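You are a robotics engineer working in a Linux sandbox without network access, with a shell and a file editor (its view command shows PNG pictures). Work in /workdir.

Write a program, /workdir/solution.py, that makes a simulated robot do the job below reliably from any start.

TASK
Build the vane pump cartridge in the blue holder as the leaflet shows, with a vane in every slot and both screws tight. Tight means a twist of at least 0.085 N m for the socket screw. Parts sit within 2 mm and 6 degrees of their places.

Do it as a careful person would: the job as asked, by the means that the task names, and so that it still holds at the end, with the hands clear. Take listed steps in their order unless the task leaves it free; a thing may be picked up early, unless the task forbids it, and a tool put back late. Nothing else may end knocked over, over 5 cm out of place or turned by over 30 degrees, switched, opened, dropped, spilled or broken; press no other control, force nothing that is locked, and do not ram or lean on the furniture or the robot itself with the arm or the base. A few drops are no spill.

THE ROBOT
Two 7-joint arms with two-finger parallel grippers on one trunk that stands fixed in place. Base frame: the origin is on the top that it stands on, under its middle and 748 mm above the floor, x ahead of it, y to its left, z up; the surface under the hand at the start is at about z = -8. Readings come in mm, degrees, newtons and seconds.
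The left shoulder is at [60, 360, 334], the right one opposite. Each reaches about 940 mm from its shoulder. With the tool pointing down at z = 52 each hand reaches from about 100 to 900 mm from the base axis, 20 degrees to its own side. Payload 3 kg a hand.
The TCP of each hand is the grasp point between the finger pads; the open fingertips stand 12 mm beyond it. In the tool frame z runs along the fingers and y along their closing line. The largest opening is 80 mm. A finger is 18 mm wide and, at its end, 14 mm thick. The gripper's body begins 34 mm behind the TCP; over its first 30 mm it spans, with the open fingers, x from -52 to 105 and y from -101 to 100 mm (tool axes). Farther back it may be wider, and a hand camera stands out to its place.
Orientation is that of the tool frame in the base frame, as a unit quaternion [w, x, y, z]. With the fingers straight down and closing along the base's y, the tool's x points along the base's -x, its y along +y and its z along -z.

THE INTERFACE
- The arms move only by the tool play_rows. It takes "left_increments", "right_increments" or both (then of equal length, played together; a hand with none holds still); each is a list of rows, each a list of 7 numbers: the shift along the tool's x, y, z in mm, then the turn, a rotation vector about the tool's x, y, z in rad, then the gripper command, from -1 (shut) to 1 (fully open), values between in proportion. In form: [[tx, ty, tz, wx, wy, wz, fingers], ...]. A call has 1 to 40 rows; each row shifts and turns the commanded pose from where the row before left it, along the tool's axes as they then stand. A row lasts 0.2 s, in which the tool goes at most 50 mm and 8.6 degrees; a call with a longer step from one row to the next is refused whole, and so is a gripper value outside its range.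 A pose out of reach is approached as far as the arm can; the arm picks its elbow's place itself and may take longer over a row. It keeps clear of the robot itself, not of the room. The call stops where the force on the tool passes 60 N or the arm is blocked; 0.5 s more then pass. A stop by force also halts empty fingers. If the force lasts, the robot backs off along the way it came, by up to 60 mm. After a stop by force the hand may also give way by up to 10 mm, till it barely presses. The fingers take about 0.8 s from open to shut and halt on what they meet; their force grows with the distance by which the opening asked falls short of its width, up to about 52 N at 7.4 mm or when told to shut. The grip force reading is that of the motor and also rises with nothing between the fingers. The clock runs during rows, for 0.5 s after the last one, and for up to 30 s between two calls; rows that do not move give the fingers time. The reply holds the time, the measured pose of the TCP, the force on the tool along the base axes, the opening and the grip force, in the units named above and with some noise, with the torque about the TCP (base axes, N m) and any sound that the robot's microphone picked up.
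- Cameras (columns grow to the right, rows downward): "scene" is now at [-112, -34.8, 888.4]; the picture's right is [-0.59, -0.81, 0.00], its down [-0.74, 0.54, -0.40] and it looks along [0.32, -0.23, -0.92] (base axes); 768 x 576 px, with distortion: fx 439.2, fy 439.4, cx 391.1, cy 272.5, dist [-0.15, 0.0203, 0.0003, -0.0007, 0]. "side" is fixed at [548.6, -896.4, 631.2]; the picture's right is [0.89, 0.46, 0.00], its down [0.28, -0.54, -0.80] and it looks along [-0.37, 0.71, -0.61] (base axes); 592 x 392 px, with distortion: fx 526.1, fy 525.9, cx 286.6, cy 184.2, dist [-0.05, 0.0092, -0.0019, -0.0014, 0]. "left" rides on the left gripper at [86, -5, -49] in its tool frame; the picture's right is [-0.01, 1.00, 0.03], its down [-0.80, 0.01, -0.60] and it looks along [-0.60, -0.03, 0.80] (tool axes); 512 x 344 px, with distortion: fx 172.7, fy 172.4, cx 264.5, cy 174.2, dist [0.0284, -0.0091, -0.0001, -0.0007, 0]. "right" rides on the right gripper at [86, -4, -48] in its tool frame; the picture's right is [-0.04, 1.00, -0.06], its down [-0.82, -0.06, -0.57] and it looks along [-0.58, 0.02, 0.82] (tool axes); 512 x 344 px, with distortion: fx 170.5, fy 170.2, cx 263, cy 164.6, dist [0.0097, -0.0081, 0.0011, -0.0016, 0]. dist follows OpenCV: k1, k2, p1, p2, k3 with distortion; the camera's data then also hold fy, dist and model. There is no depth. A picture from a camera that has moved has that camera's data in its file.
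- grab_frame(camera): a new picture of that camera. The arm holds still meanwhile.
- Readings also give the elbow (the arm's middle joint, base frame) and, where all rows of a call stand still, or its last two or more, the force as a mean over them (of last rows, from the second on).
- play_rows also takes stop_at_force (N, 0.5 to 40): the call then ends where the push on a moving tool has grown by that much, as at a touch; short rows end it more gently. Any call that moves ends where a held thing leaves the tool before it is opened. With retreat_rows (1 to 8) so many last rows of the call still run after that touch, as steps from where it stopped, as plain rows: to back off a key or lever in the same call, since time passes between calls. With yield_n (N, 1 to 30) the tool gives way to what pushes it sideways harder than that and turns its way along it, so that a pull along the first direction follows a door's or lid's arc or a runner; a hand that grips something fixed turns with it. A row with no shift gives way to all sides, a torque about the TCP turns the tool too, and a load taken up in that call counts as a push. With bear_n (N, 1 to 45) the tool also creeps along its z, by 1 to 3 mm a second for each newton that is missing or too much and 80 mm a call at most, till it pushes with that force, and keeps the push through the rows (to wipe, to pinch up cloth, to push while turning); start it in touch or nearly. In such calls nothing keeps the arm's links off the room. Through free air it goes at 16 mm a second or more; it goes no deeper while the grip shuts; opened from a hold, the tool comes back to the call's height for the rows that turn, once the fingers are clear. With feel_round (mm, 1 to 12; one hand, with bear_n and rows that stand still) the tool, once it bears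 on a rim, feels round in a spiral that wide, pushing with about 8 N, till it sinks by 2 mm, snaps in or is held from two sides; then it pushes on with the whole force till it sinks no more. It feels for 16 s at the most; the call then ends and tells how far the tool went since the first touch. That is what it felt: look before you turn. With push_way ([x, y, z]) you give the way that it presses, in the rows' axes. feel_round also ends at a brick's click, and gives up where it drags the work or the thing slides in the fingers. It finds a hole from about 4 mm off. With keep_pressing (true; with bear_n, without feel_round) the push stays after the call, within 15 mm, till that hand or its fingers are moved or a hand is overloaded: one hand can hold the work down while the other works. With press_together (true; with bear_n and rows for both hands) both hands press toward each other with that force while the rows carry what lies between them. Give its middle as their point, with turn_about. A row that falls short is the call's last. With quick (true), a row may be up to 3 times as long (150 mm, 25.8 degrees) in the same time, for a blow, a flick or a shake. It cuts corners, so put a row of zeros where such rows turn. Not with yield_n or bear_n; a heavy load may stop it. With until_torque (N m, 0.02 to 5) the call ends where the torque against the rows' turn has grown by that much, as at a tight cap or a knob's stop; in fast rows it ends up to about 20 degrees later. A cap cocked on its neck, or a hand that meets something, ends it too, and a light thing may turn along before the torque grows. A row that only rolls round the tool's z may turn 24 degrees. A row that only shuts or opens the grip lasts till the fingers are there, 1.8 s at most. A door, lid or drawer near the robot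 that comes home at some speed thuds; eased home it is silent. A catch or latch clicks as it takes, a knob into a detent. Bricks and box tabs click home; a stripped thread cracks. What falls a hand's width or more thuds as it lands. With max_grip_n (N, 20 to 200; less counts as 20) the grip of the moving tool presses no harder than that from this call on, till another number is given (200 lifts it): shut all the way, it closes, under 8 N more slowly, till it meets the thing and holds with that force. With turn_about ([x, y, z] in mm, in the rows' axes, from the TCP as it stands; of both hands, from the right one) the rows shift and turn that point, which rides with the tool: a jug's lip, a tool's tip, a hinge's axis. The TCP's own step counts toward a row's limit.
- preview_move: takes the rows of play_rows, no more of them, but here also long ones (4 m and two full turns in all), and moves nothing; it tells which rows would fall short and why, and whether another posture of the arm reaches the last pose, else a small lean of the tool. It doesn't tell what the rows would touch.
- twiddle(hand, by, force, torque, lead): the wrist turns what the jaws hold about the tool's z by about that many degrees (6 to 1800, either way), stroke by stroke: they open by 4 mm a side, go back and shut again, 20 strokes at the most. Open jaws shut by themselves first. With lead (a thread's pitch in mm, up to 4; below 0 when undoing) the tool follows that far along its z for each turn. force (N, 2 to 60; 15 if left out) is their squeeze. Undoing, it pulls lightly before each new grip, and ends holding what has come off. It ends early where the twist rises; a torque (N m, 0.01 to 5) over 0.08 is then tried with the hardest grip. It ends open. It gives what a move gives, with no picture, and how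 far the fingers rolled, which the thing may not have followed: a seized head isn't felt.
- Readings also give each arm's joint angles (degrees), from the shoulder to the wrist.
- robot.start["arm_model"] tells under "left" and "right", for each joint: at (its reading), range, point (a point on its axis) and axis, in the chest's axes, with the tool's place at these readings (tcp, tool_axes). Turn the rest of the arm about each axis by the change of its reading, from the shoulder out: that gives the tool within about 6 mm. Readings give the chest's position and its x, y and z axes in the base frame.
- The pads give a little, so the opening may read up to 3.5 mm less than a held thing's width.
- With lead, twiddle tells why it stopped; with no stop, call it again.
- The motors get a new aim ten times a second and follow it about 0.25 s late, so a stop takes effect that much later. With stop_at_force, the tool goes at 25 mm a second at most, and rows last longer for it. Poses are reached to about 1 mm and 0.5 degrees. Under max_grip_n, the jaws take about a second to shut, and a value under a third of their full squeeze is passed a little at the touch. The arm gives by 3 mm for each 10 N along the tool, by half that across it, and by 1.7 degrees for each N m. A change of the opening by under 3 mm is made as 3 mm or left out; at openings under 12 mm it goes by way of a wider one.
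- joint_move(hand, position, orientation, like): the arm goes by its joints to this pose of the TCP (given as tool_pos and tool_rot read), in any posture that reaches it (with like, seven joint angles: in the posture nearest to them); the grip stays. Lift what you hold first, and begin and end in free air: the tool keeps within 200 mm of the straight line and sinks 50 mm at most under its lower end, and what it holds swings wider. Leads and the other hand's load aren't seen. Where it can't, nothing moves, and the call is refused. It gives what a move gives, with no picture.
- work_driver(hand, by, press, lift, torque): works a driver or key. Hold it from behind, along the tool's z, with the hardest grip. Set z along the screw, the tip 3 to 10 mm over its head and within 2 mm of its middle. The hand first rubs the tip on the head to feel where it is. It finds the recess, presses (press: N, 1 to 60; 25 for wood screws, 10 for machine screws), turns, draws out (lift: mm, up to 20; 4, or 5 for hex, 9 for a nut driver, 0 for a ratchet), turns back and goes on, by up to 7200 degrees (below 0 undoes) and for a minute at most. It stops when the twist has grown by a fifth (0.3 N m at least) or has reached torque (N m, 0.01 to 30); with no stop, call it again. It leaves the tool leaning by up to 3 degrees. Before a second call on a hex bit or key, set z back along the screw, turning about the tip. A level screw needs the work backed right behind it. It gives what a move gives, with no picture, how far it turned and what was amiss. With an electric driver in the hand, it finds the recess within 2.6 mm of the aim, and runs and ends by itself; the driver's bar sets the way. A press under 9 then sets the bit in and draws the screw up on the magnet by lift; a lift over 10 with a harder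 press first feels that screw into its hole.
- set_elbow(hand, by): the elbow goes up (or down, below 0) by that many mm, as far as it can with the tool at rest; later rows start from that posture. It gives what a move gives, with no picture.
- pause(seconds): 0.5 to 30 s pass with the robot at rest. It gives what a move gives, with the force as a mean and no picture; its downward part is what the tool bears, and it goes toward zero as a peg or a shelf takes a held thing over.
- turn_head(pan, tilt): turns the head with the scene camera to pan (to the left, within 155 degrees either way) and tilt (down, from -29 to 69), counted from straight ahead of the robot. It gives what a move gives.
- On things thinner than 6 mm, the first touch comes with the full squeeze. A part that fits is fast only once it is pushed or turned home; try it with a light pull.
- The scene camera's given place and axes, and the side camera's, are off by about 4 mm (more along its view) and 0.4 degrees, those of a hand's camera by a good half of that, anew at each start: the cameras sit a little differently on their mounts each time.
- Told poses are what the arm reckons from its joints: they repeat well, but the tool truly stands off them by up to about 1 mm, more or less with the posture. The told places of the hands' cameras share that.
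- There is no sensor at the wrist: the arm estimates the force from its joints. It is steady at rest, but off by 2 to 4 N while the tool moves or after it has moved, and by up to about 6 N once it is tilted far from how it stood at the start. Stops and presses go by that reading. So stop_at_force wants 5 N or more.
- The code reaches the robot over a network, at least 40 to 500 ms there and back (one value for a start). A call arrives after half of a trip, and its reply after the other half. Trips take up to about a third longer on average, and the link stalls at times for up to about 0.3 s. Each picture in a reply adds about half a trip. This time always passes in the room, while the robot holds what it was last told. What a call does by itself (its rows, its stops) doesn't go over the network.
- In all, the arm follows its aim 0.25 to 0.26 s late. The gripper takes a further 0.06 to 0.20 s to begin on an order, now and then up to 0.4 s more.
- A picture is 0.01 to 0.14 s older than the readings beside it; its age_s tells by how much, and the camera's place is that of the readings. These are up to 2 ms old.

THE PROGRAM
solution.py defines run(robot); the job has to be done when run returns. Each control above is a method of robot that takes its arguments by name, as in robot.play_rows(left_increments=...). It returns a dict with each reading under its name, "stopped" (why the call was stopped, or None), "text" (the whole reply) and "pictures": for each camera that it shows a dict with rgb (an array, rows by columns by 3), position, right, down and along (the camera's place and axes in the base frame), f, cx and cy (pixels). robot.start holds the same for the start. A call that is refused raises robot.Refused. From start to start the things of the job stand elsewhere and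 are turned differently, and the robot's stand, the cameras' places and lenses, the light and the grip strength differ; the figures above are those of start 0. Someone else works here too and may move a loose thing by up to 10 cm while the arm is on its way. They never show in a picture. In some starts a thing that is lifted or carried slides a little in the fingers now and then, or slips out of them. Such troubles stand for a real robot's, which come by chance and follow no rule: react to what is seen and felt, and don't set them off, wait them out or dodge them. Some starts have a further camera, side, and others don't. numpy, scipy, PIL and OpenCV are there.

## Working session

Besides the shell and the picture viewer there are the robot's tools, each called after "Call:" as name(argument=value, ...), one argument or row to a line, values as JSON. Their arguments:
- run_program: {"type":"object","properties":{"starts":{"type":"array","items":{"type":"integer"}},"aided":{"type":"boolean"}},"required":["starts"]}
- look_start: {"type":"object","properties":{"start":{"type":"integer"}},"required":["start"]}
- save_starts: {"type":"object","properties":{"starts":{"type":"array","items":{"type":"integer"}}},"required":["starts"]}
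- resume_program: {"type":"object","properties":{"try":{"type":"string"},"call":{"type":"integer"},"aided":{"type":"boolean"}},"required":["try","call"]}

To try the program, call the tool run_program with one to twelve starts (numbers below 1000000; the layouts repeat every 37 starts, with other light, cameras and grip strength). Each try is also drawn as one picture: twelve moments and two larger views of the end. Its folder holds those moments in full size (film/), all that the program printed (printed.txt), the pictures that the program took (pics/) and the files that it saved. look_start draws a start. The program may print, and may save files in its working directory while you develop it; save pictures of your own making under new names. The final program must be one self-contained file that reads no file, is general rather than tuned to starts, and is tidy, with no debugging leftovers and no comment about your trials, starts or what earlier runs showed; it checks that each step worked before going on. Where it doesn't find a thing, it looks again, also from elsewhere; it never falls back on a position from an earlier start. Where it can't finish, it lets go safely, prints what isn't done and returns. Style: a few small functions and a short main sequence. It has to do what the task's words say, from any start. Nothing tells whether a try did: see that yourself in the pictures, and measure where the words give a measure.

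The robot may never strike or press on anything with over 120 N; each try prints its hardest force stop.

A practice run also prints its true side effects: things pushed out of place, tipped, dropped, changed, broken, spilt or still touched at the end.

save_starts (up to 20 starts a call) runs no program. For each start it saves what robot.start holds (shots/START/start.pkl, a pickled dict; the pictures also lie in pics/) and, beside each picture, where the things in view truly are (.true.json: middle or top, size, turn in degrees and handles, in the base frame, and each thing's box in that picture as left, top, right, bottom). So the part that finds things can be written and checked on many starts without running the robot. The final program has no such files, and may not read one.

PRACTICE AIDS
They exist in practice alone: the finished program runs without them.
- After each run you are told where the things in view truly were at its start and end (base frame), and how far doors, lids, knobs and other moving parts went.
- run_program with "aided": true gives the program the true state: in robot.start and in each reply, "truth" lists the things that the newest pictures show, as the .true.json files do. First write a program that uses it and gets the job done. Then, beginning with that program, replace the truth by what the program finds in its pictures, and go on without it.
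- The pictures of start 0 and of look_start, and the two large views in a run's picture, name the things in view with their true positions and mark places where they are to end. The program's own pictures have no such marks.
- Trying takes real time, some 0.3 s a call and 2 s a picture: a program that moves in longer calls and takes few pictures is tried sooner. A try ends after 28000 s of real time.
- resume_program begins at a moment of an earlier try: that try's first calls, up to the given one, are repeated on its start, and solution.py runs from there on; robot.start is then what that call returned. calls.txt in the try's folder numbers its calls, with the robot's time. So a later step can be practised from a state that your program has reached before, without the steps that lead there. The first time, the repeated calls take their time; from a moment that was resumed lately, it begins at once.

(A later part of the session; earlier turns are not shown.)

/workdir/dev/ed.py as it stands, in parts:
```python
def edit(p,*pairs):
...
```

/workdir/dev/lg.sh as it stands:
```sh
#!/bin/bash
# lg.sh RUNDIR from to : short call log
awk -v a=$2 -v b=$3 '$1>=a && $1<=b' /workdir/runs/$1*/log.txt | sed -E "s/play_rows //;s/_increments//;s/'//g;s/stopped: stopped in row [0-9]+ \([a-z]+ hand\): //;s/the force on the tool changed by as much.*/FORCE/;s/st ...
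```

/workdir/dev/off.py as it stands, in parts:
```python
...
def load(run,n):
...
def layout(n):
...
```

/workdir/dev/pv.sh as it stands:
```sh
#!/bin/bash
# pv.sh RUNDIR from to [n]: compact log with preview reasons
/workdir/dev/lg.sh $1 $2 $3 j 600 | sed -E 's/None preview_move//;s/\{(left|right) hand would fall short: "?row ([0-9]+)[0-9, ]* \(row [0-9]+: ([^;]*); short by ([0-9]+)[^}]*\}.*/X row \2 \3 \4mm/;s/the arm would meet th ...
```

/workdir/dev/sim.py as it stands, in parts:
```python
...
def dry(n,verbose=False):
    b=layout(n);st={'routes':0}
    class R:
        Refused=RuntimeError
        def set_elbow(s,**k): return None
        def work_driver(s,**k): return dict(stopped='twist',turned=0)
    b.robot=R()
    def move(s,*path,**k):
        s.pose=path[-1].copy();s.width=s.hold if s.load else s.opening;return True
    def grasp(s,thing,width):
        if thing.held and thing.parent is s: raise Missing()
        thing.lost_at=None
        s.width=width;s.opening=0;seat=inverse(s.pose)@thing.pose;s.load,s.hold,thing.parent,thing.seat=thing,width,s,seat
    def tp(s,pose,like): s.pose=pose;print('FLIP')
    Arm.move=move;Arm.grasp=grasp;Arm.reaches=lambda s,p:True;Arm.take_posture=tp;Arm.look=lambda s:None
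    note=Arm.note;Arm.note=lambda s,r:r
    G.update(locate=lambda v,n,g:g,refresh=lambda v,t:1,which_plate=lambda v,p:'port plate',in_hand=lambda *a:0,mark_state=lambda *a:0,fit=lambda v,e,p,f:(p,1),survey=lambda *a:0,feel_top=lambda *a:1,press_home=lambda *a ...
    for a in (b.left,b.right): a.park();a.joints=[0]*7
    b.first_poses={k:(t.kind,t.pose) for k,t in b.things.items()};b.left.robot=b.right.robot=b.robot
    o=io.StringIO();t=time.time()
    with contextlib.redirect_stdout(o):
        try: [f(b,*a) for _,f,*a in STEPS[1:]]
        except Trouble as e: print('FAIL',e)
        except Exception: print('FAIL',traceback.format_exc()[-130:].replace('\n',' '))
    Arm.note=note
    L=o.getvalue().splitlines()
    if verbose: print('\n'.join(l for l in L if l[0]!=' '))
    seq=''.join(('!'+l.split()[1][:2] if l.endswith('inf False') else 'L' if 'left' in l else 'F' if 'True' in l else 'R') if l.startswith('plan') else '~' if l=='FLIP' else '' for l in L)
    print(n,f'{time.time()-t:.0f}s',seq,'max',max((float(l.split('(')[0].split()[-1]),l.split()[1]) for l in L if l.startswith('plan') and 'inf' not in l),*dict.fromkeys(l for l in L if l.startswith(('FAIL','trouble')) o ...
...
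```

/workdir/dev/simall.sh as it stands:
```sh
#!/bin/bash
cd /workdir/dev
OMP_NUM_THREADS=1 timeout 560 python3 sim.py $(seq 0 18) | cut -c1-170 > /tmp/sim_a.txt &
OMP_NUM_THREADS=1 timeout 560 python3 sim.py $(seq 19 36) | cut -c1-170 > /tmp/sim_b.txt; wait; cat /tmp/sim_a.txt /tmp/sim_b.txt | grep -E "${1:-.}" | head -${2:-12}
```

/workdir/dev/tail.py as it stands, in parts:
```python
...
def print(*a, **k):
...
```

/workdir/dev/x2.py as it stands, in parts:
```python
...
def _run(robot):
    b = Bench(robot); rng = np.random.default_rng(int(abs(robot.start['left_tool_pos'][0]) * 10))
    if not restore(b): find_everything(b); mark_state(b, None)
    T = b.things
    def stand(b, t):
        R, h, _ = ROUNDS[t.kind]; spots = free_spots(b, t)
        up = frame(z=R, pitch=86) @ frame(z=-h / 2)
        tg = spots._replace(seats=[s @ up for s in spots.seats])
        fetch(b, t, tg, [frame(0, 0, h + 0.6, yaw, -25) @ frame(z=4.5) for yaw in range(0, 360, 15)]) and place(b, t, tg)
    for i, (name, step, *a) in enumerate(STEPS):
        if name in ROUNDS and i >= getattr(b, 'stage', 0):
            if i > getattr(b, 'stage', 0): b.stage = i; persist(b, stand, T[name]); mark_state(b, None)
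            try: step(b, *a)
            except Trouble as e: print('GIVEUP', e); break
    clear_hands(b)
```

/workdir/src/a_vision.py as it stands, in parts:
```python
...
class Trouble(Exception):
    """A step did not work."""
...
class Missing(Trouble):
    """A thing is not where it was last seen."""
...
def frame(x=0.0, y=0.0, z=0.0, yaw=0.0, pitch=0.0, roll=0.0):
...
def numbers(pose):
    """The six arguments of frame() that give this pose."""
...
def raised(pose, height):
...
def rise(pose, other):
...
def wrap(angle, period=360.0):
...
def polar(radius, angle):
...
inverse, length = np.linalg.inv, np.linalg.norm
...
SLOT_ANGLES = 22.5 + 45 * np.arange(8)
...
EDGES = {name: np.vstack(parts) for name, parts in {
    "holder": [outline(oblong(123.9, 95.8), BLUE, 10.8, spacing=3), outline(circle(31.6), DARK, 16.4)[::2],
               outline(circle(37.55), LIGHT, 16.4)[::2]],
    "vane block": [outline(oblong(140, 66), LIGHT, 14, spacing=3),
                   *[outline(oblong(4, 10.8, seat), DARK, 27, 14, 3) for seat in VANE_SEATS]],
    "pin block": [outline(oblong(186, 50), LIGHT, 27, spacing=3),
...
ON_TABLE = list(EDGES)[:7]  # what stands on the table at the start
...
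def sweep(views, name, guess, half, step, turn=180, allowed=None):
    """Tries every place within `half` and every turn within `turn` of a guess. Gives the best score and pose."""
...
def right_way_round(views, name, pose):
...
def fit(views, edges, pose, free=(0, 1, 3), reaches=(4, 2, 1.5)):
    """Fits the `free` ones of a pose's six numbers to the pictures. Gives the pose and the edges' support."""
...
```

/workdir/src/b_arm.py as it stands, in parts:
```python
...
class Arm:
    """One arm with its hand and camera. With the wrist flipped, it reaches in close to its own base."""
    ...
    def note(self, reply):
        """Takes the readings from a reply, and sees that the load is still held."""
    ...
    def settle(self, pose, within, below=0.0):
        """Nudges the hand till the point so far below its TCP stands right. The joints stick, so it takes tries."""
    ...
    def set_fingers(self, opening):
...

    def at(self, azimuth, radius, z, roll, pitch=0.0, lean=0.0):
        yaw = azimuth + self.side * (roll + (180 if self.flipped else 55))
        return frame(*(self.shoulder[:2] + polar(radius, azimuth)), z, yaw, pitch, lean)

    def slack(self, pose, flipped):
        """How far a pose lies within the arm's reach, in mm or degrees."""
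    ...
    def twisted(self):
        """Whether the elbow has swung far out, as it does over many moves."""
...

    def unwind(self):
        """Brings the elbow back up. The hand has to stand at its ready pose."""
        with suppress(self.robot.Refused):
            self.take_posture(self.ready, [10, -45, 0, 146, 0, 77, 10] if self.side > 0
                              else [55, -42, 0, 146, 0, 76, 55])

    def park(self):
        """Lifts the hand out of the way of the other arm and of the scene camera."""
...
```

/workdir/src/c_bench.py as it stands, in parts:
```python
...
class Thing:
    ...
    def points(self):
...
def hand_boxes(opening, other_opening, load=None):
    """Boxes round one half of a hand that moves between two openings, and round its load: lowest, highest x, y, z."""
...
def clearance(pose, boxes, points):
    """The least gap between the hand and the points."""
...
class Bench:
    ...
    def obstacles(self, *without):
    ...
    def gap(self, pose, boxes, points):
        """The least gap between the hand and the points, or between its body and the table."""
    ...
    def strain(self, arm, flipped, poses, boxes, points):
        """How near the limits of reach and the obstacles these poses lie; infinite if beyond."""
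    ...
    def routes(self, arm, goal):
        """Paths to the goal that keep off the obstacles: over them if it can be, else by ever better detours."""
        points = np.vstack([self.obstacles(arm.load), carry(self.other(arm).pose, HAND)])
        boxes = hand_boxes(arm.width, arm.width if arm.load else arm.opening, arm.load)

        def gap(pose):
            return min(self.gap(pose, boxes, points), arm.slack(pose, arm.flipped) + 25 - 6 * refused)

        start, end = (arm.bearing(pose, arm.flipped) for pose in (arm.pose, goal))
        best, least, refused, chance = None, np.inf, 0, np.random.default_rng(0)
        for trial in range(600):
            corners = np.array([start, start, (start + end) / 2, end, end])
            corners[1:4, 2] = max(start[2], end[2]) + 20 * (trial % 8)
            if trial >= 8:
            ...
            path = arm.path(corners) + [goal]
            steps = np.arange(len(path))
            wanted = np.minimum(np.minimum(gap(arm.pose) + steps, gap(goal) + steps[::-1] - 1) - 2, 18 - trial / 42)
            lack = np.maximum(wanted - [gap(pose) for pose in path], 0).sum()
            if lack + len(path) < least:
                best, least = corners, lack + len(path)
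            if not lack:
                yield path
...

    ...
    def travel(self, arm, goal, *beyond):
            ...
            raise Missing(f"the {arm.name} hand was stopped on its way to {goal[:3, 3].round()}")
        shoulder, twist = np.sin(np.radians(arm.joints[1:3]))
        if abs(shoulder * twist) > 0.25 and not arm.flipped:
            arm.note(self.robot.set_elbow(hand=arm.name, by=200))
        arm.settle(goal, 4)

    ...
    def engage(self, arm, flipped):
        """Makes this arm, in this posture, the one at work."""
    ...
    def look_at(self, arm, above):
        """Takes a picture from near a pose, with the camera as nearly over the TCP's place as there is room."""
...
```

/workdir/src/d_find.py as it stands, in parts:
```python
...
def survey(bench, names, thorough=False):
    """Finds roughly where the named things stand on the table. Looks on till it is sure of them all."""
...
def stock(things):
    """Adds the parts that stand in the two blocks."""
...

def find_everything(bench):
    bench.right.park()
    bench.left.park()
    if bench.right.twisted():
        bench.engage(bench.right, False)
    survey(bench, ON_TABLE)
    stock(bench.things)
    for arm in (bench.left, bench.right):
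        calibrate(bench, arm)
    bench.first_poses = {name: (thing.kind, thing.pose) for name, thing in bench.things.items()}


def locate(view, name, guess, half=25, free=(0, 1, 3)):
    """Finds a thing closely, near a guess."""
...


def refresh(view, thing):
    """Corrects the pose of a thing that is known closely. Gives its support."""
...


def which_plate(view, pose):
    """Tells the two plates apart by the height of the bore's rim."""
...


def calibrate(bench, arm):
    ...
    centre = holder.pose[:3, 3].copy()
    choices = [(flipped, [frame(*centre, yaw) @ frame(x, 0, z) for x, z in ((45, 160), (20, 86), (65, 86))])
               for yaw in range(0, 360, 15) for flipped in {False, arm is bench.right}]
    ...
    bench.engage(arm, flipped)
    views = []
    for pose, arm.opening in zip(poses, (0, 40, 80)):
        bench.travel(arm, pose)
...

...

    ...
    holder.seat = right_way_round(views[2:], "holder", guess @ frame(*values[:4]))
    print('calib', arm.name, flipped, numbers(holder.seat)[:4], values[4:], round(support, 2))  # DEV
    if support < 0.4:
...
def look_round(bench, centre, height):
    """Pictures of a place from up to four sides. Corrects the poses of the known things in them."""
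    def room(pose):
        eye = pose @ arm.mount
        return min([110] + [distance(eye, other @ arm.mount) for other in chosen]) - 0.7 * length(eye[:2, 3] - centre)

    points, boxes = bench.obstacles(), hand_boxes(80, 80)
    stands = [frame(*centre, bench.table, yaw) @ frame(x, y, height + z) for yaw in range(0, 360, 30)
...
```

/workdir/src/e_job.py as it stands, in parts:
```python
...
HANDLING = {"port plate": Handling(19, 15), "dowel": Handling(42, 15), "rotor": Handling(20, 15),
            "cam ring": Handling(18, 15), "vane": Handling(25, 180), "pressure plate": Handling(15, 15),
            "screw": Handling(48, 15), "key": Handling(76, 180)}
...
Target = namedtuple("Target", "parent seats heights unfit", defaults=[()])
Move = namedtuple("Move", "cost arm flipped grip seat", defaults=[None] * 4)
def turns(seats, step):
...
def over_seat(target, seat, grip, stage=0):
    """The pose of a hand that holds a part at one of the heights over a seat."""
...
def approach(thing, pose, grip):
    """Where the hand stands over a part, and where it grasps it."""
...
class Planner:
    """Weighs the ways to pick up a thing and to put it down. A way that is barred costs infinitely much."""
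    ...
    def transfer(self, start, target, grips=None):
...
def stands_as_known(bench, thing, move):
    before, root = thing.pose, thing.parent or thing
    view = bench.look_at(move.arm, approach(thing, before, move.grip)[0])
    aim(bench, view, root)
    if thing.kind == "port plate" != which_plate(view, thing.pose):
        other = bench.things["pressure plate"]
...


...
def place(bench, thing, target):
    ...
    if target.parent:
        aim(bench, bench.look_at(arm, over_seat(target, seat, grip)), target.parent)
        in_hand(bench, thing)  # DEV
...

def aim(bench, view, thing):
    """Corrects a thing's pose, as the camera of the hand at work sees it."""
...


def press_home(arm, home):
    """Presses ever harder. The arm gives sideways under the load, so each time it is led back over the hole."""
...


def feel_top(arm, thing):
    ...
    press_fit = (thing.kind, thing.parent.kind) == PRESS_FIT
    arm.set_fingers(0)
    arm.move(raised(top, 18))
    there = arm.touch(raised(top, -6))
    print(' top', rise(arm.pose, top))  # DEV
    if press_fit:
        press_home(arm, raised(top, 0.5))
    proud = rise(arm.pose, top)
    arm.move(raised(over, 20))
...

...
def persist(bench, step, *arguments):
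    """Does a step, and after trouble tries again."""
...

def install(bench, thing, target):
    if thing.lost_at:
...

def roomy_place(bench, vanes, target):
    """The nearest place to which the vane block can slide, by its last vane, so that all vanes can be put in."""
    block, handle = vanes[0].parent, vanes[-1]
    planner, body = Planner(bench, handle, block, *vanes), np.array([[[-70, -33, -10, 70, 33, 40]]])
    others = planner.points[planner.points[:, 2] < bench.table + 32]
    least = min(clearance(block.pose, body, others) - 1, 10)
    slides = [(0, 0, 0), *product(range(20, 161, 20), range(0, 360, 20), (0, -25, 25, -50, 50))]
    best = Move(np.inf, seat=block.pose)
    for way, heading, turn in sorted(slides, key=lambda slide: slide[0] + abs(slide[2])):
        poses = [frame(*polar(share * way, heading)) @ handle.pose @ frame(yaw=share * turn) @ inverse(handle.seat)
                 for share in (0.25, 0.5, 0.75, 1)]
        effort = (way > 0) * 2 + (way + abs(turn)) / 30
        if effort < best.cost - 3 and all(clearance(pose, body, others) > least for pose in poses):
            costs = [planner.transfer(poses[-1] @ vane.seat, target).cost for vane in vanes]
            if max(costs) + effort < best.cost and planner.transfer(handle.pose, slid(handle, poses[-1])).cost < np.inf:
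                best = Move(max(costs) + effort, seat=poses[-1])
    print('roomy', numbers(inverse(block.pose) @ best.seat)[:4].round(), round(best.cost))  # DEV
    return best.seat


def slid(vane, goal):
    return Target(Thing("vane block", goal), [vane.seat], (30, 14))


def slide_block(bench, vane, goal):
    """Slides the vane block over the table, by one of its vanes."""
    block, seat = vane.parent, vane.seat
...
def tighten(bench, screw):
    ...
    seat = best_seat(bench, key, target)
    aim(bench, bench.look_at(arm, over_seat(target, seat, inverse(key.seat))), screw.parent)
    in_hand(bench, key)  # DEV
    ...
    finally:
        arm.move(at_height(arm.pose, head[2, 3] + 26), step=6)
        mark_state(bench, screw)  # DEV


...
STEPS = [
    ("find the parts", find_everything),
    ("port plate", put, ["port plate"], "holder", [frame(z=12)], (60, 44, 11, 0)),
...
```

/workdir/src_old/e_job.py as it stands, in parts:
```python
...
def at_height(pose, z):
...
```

```bash
cd /workdir/dev && cat > e1.py <<'E'
from ed import edit
edit('src/b_arm.py',
('''    def at(self, azimuth''','''    def here(self):
        """The hand's own bearing. The last joint tells which way round it has rolled."""
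        bearing, roll = self.bearing(self.pose, self.flipped), -50 - self.joints[6]
        bearing[3] = roll + wrap(bearing[3] - roll)
        return bearing

    def at(self, azimuth'''))
edit('src/c_bench.py',
(('        def gap(pose):','        best, least, refused'),'''        def room(pose):
            return self.gap(pose, boxes, points), arm.slack(pose, arm.flipped)

        start, end = arm.here(), arm.bearing(goal, arm.flipped)
'''),
(('            steps = np.arange(len(path))','            if lack + len(path) < least'),'''            gain = np.outer(range(len(path) + 1), [1, 1 + refused / 2]) - 3
            enough = np.array([18, 6 * refused - 7]) - trial / 42
            wanted = np.minimum(np.minimum(room(arm.pose) + gain[1:], room(goal) + gain[-2::-1]), enough)
            lack = np.maximum(wanted - [room(pose) for pose in path], 0).sum()
'''))
edit('src/d_find.py',
(('def locate(view','def refresh('),'''def locate(view, name, guess):
    """Finds a thing closely, near a guess. Gives its pose and its support."""
    score, pose = sweep([view], name, guess, 25, 1.0, 14 if name.endswith("block") else 180)
    pose, support = fit([view], EDGES[name], pose, reaches=(5, 3, 2, 1.5))
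    print(' locate', name, round(score, 2), round(support, 2), 'moved', numbers(inverse(guess) @ pose)[:4])  # DEV
    return pose if name.endswith("block") else right_way_round([view], name, pose), support


'''),
('''def which_plate(''','''def aim(bench, arm, above, thing):
    """Corrects a thing's pose by a picture from near a pose and, if in doubt, one from higher up. Gives the first."""
    view = bench.look_at(arm, above)
    if thing.parent or thing.kind == "holder":
        for mark in dict.fromkeys([bench.things["holder"], thing]):
            refresh(view, mark)
        return view
    pose, support = locate(view, thing.kind, thing.pose)
    if support < 0.5:
        wider = bench.look_at(arm, raised(above, 50))
        pose, support = max((pose, support), locate(wider, thing.kind, thing.pose), key=lambda find: find[1])
        pose = fit([view, wider], EDGES[thing.kind], pose)[0]
    if support < 0.42:
        raise Missing(f"the {thing.kind} is not where it was")
    thing.seat = pose
    return view


def which_plate('''),
(('    choices = [(flipped, [frame(*centre','    views = []\n    for pose, arm.opening'),'''    choices = [[frame(*centre, yaw) @ frame(x, 0, z, 0, pitch) for x, z in ((45, 160), (20, 86), (65, 86))]
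               for yaw in range(0, 360, 15) for pitch in (0, 8, 16)]
    poses = min(choices, key=lambda poses: bench.strain(arm, False, poses, hand_boxes(0, 80), points) - 80 * poses[0][2, 2])
    bench.engage(arm, False)
'''),
("print('calib', arm.name, flipped,","print('calib', arm.name, numbers(poses[0])[4],"),
(('def find_everything','def locate('),'''def find_everything(bench):
    for arm in (bench.right, bench.left):
        arm.park()
    if bench.right.twisted():
        bench.engage(bench.right, False)
    survey(bench, ON_TABLE)
    stock(bench.things)


'''))
edit('src/e_job.py',
('''    view = bench.look_at(move.arm, approach(thing, before, move.grip)[0])
    aim(bench, view, root)
''','''    view = aim(bench, move.arm, approach(thing, before, move.grip)[0], thing.parent or thing)
'''),
('    before, root = thing.pose, thing.parent or thing\n','    before = thing.pose\n'),
('aim(bench, bench.look_at(arm, over_seat(target, seat, grip)), target.parent)','aim(bench, arm, over_seat(target, seat, grip), target.parent)'),
('aim(bench, bench.look_at(arm, over_seat(target, seat, inverse(key.seat))), screw.parent)','aim(bench, arm, over_seat(target, seat, inverse(key.seat)), screw.parent)'),
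(('def aim(bench','def press_home'),''),
('''    arm.set_fingers(0)
    arm.move(raised(top, 18))
''','''    arm.set_fingers(0)
    if arm.width > 1:
        thing.seat = raised(thing.seat, rise(over, thing.pose) - HANDLING[thing.kind].height)
        arm.grasp(thing, arm.width)
        raise Trouble(f"the {thing.kind} has clung to the fingers")
    arm.move(raised(top, 18))
'''),
(('def roomy_place','def slid('),'''def roomy_place(bench, vanes, target):
    """A near place to which the vane block can slide, by its last vane, so that the first or all are within reach."""
    def cost(vane, hinge, play=0):
        return planner.transfer(hinge @ frame(yaw=play) @ inverse(handle.seat) @ vane.seat, target).cost

    block, handle = vanes[0].parent, vanes[-1]
    planner, body = Planner(bench, handle, block, *vanes), np.array([[[-70, -33, -10, 70, 33, 40]]])
    others = planner.points[planner.points[:, 2] < bench.table + 32]
    least = min(clearance(block.pose, body, others) - 1, 10)
    slides = [(0, 0, 0), *product(range(20, 161, 20), range(0, 360, 20), (0, -20, 20, -40, 40, -60, 60))]
    best = Move(np.inf, seat=block.pose)
    for way, heading, turn in sorted(slides, key=lambda slide: slide[0] + abs(slide[2])):
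        hinges = [frame(*polar(share * way, heading)) @ handle.pose @ frame(yaw=share * turn)
                  for share in (0.25, 0.5, 0.75, 1)]
        *poses, goal = hinges @ inverse(handle.seat)
        effort = (way > 0) * 2 + (way + abs(turn)) / 30
        if effort < best.cost - 3 and all(clearance(pose, body, others) > least for pose in (goal, *poses)):
            first = np.mean([min(40, cost(vanes[0], hinges[-1], play)) for play in (-7, 0, 7)])
            total = effort + max(first, *(min(18, cost(vane, hinges[-1])) for vane in vanes))
            if total < best.cost and planner.transfer(handle.pose, slid(handle, goal)).cost < np.inf:
                best = Move(total, seat=goal)
    print('roomy', numbers(inverse(block.pose) @ best.seat)[:4].round(), round(best.cost))  # DEV
    return best.seat


'''),
('''def install(bench''','''def get_ready(bench):
    """Finds all things, and how the hands' cameras sit."""
    find_everything(bench)
    for arm in (bench.left, bench.right):
        persist(bench, calibrate, arm)
    bench.first_poses = {name: (thing.kind, thing.pose) for name, thing in bench.things.items()}


def install(bench'''),
('("find the parts", find_everything)','("find the parts", get_ready)'))
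edit('dev/sim.py',('locate=lambda v,n,g:g,','locate=lambda v,n,g:(g,1),'),('    note=Arm.note;','    Arm.here=lambda s:s.bearing(s.pose,s.flipped)\n    note=Arm.note;'))
edit('dev/x1.py',('find_everything(b)','get_ready(b)'));edit('dev/x2.py',('find_everything(b)','get_ready(b)'))
E
python3 e1.py; cat > t5.py <<'E'
exec(open('/workdir/dev/t1.py').read().split('if __name__')[0])
slots = [frame(*polar(14.2, angle), 0, angle) for angle in SLOT_ANGLES]
for n in (161,176,215):
    b=load('048_start104',n);T=b.things;t=time.time()
    tg=Target(T["rotor"], turns(slots, 180), (48, 24, 21))
    V=[T[f'vane {i}'] for i in (1,5,2,6,3,7,8,4)]
    T['vane block'].seat=roomy_place(b,V,tg)
    print(numbers(T['vane block'].pose)[[0,1,3]],np.array([Planner(b,v).transfer(v.pose,tg).cost for v in V]),time.time()-t)
E
python3 t5.py
```

```text
roomy [ 44.  29.   0. -40.] 13
[  98.5 -132.3   23.2] [ 9.6 10.1  9.  10.3  9.2 10.6  7.3  6.5] 9.54751181602478
roomy [ -2.   1.   0. -20.] 13
[  99.2 -131.    23.8] [ 9.6 10.1  8.7 10.3  9.2 10.6  7.7  6.5] 9.987360000610352
roomy [  3.  -2.   0. -20.] 13
[  86.3 -131.4   27.5] [ 9.8 10.5  8.  10.   8.7 10.2 10.5  9.2] 10.636810302734375
```

```bash
cd /workdir/dev; grep -c "def here\|def get_ready\|def aim\|clung" ../src/*.py; cat > t6.py <<'E'
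from off import *
o=[]
for n in range(37):
    b=layout(n);c=b.things['holder'].pose[:3,3];P=b.obstacles()
    for arm in (b.left,b.right):
        ch=[[frame(*c, yaw) @ frame(x, 0, z, 0, pitch) for x, z in ((45, 160), (20, 86), (65, 86))] for yaw in range(0, 360, 15) for pitch in (0, 8, 16)]
        p=min(ch,key=lambda poses: b.strain(arm, False, poses, hand_boxes(0, 80), P) - 80 * poses[0][2, 2])
        s=b.strain(arm, False, p, hand_boxes(0, 80), P)
        if s>2 or numbers(p[0])[4]>1: o.append(f"{n}{arm.name[0]}:p{numbers(p[0])[4]:.0f} s{s:.1f} sl{min(arm.slack(q,False) for q in p):.0f}")
print(' | '.join(o))
E
python3 t6.py; cd ..; dev/simall.sh "FAIL|trouble|^(0|22|28|30|33|12|17) " 20
```

```text
../src/a_vision.py:0
../src/b_arm.py:1
../src/c_bench.py:0
../src/d_find.py:1
../src/e_job.py:2
0r:p8 s1.2 sl33 | 14r:p8 s0.4 sl58 | 22r:p8 s2.3 sl19 | 28r:p8 s0.3 sl64 | 29r:p8 s0.4 sl58 | 33r:p8 s1.2 sl32
0 172s LLL!roLLLRF~FFFFFFFL~!scRLL!keRLR max (15.9, 'vane') roomy [-18.   9.   0.   0.] 15
12 6s LLLL!caRRRRRRRRLRLRLR max (8.7, 'cam')
17 10s LLLRRLLLLLLLLLLLRLL max (10.0, 'vane') roomy [-10. -59.   0.   0.] 9
22 24s LLL!roLLLLLLLLLLLLLLF~!scR~L!keRLR max (26.8, 'screw') roomy [120.   2.   0.   0.] 17
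28 19s LLLLLLLLLLLLLLLLRLR max (17.2, 'screw') roomy [ 73. -33.   0.  -0.] 12
30 11s LLLLLLLLLLLLLLLRLLL max (10.7, 'vane') roomy [ 44.  29.   0. -40.] 13
33 74s LLL!roLLF~FFL~LLLLLLLLLLL max (23.7, 'cam') roomy [ -3. -34.   0. -20.] 11
```

```bash
cd /workdir && dev/pv.sh 048_start74 344 351 10 230 | grep -v "X row" | tail -5; for n in $(grep "passed its limit" runs/048_start78/log.txt | cut -d' ' -f1 | head -2); do dev/pv.sh 048_start78 $((n-2)) $((n+1)) 4 200; done; grep -n "HARD" runs/048_start78/out.txt | head -3
```

```text
347 606 {right: 3} [288 -224 62] [-0 -1 1] 0 [63 18 -44 152 -135 -18 7] 
348 607 {right: 3} [288 -224 62] [-0 -1 1] 15 [63 18 -44 152 -135 -18 7] 
349 608 {right: 2} [287 -225 89] [2 -0 -2] 15 [75 15 -54 152 -144 -22 17] 
350  {right: 13} ok
351 620 {right: 13} [260 -422 77] [0 0 -2] 15 [38 13 -69 163 -133 -17 26] {stopped: "stopped in row 12 (right hand): the arm was blocked (arm near the robots body)
89 153 {right: 6 bear_n: 19} [241 -13 58] [-1 -3 18] 3 [72 12 -8 156 8 11 -85] 
90 155 {right: 6 bear_n: 26} [240 -13 53] [1 -2 23] 4 [71 13 -7 156 9 11 -86] 
91 156 {right: 6 bear_n: 33} [240 -14 48] [-0 -2 2] 4 [71 14 -6 155 9 10 -86] {the force on the tool passed its limit at 60 N (the readings are from after the stop)
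92 158 {right: 3} [240 -14 48] [-0 -1 0] 15 [71 14 -6 155 9 10 -86] 
493 843 {left: 10 saf: 8} [218 25 108] [0 1 -0] 8 [64 -0 -0 161 -1 19 -32] 
494 847 {left: 13 saf: 8} [219 25 71] [-0 -0 0] 8 [64 7 0 160 -0 11 -32] {stopped: "stopped in row 13 (left hand): FORCE
495 848 {left: 3} [219 25 70] [-0 0 0] 19 [63 7 1 160 0 11 -34] {the force on the tool passed its limit at 60 N (the readings are from after the stop)
496 850 {left: 4} [219 25 136] [-0 1 -0] 19 [62 -6 1 161 0 24 -33] 
```

```bash
cd /workdir/dev && cat > e1.py <<'E'
from ed import edit
edit('src/b_arm.py',
('''    def unwind(self):''','''    def lift_elbow(self):
        shoulder, twist = np.sin(np.radians(self.joints[1:3]))
        if abs(shoulder * twist) > 0.25 and not self.flipped:
            self.note(self.robot.set_elbow(hand=self.name, by=200))

    def unwind(self):'''),
('"""Brings the elbow back up. The hand','"""Turns the shoulder back. The hand'))
edit('src/c_bench.py',
(('        shoulder, twist = np.sin','        arm.settle(goal, 4)'),'        arm.lift_elbow()\n'))
edit('src/e_job.py',
('''            total = effort + max(first, *(min(18, cost(vane, hinges[-1])) for vane in vanes))
''','''            total = effort + max([first] + [min(18, cost(vane, hinges[-1])) for vane in vanes if first < 18])
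'''),
('''        arm.move(at_height(arm.pose, head[2, 3] + 26), step=6)
''','''        arm.move(at_height(arm.pose, head[2, 3] + 26), step=6)
        arm.lift_elbow()
'''))
E
python3 e1.py; timeout 500 python3 sim.py 3 22; cd ..; dev/mk.sh
```

```text
3 3s LLLRLLLLLLLLLRRLR max (10.1, 'vane')
22 19s LLL!roLLLLLLLLLLLLLLF~!scR~L!keRLR max (26.8, 'screw') roomy [120.   2.   0.   0.] 17
1847 solution.py
```

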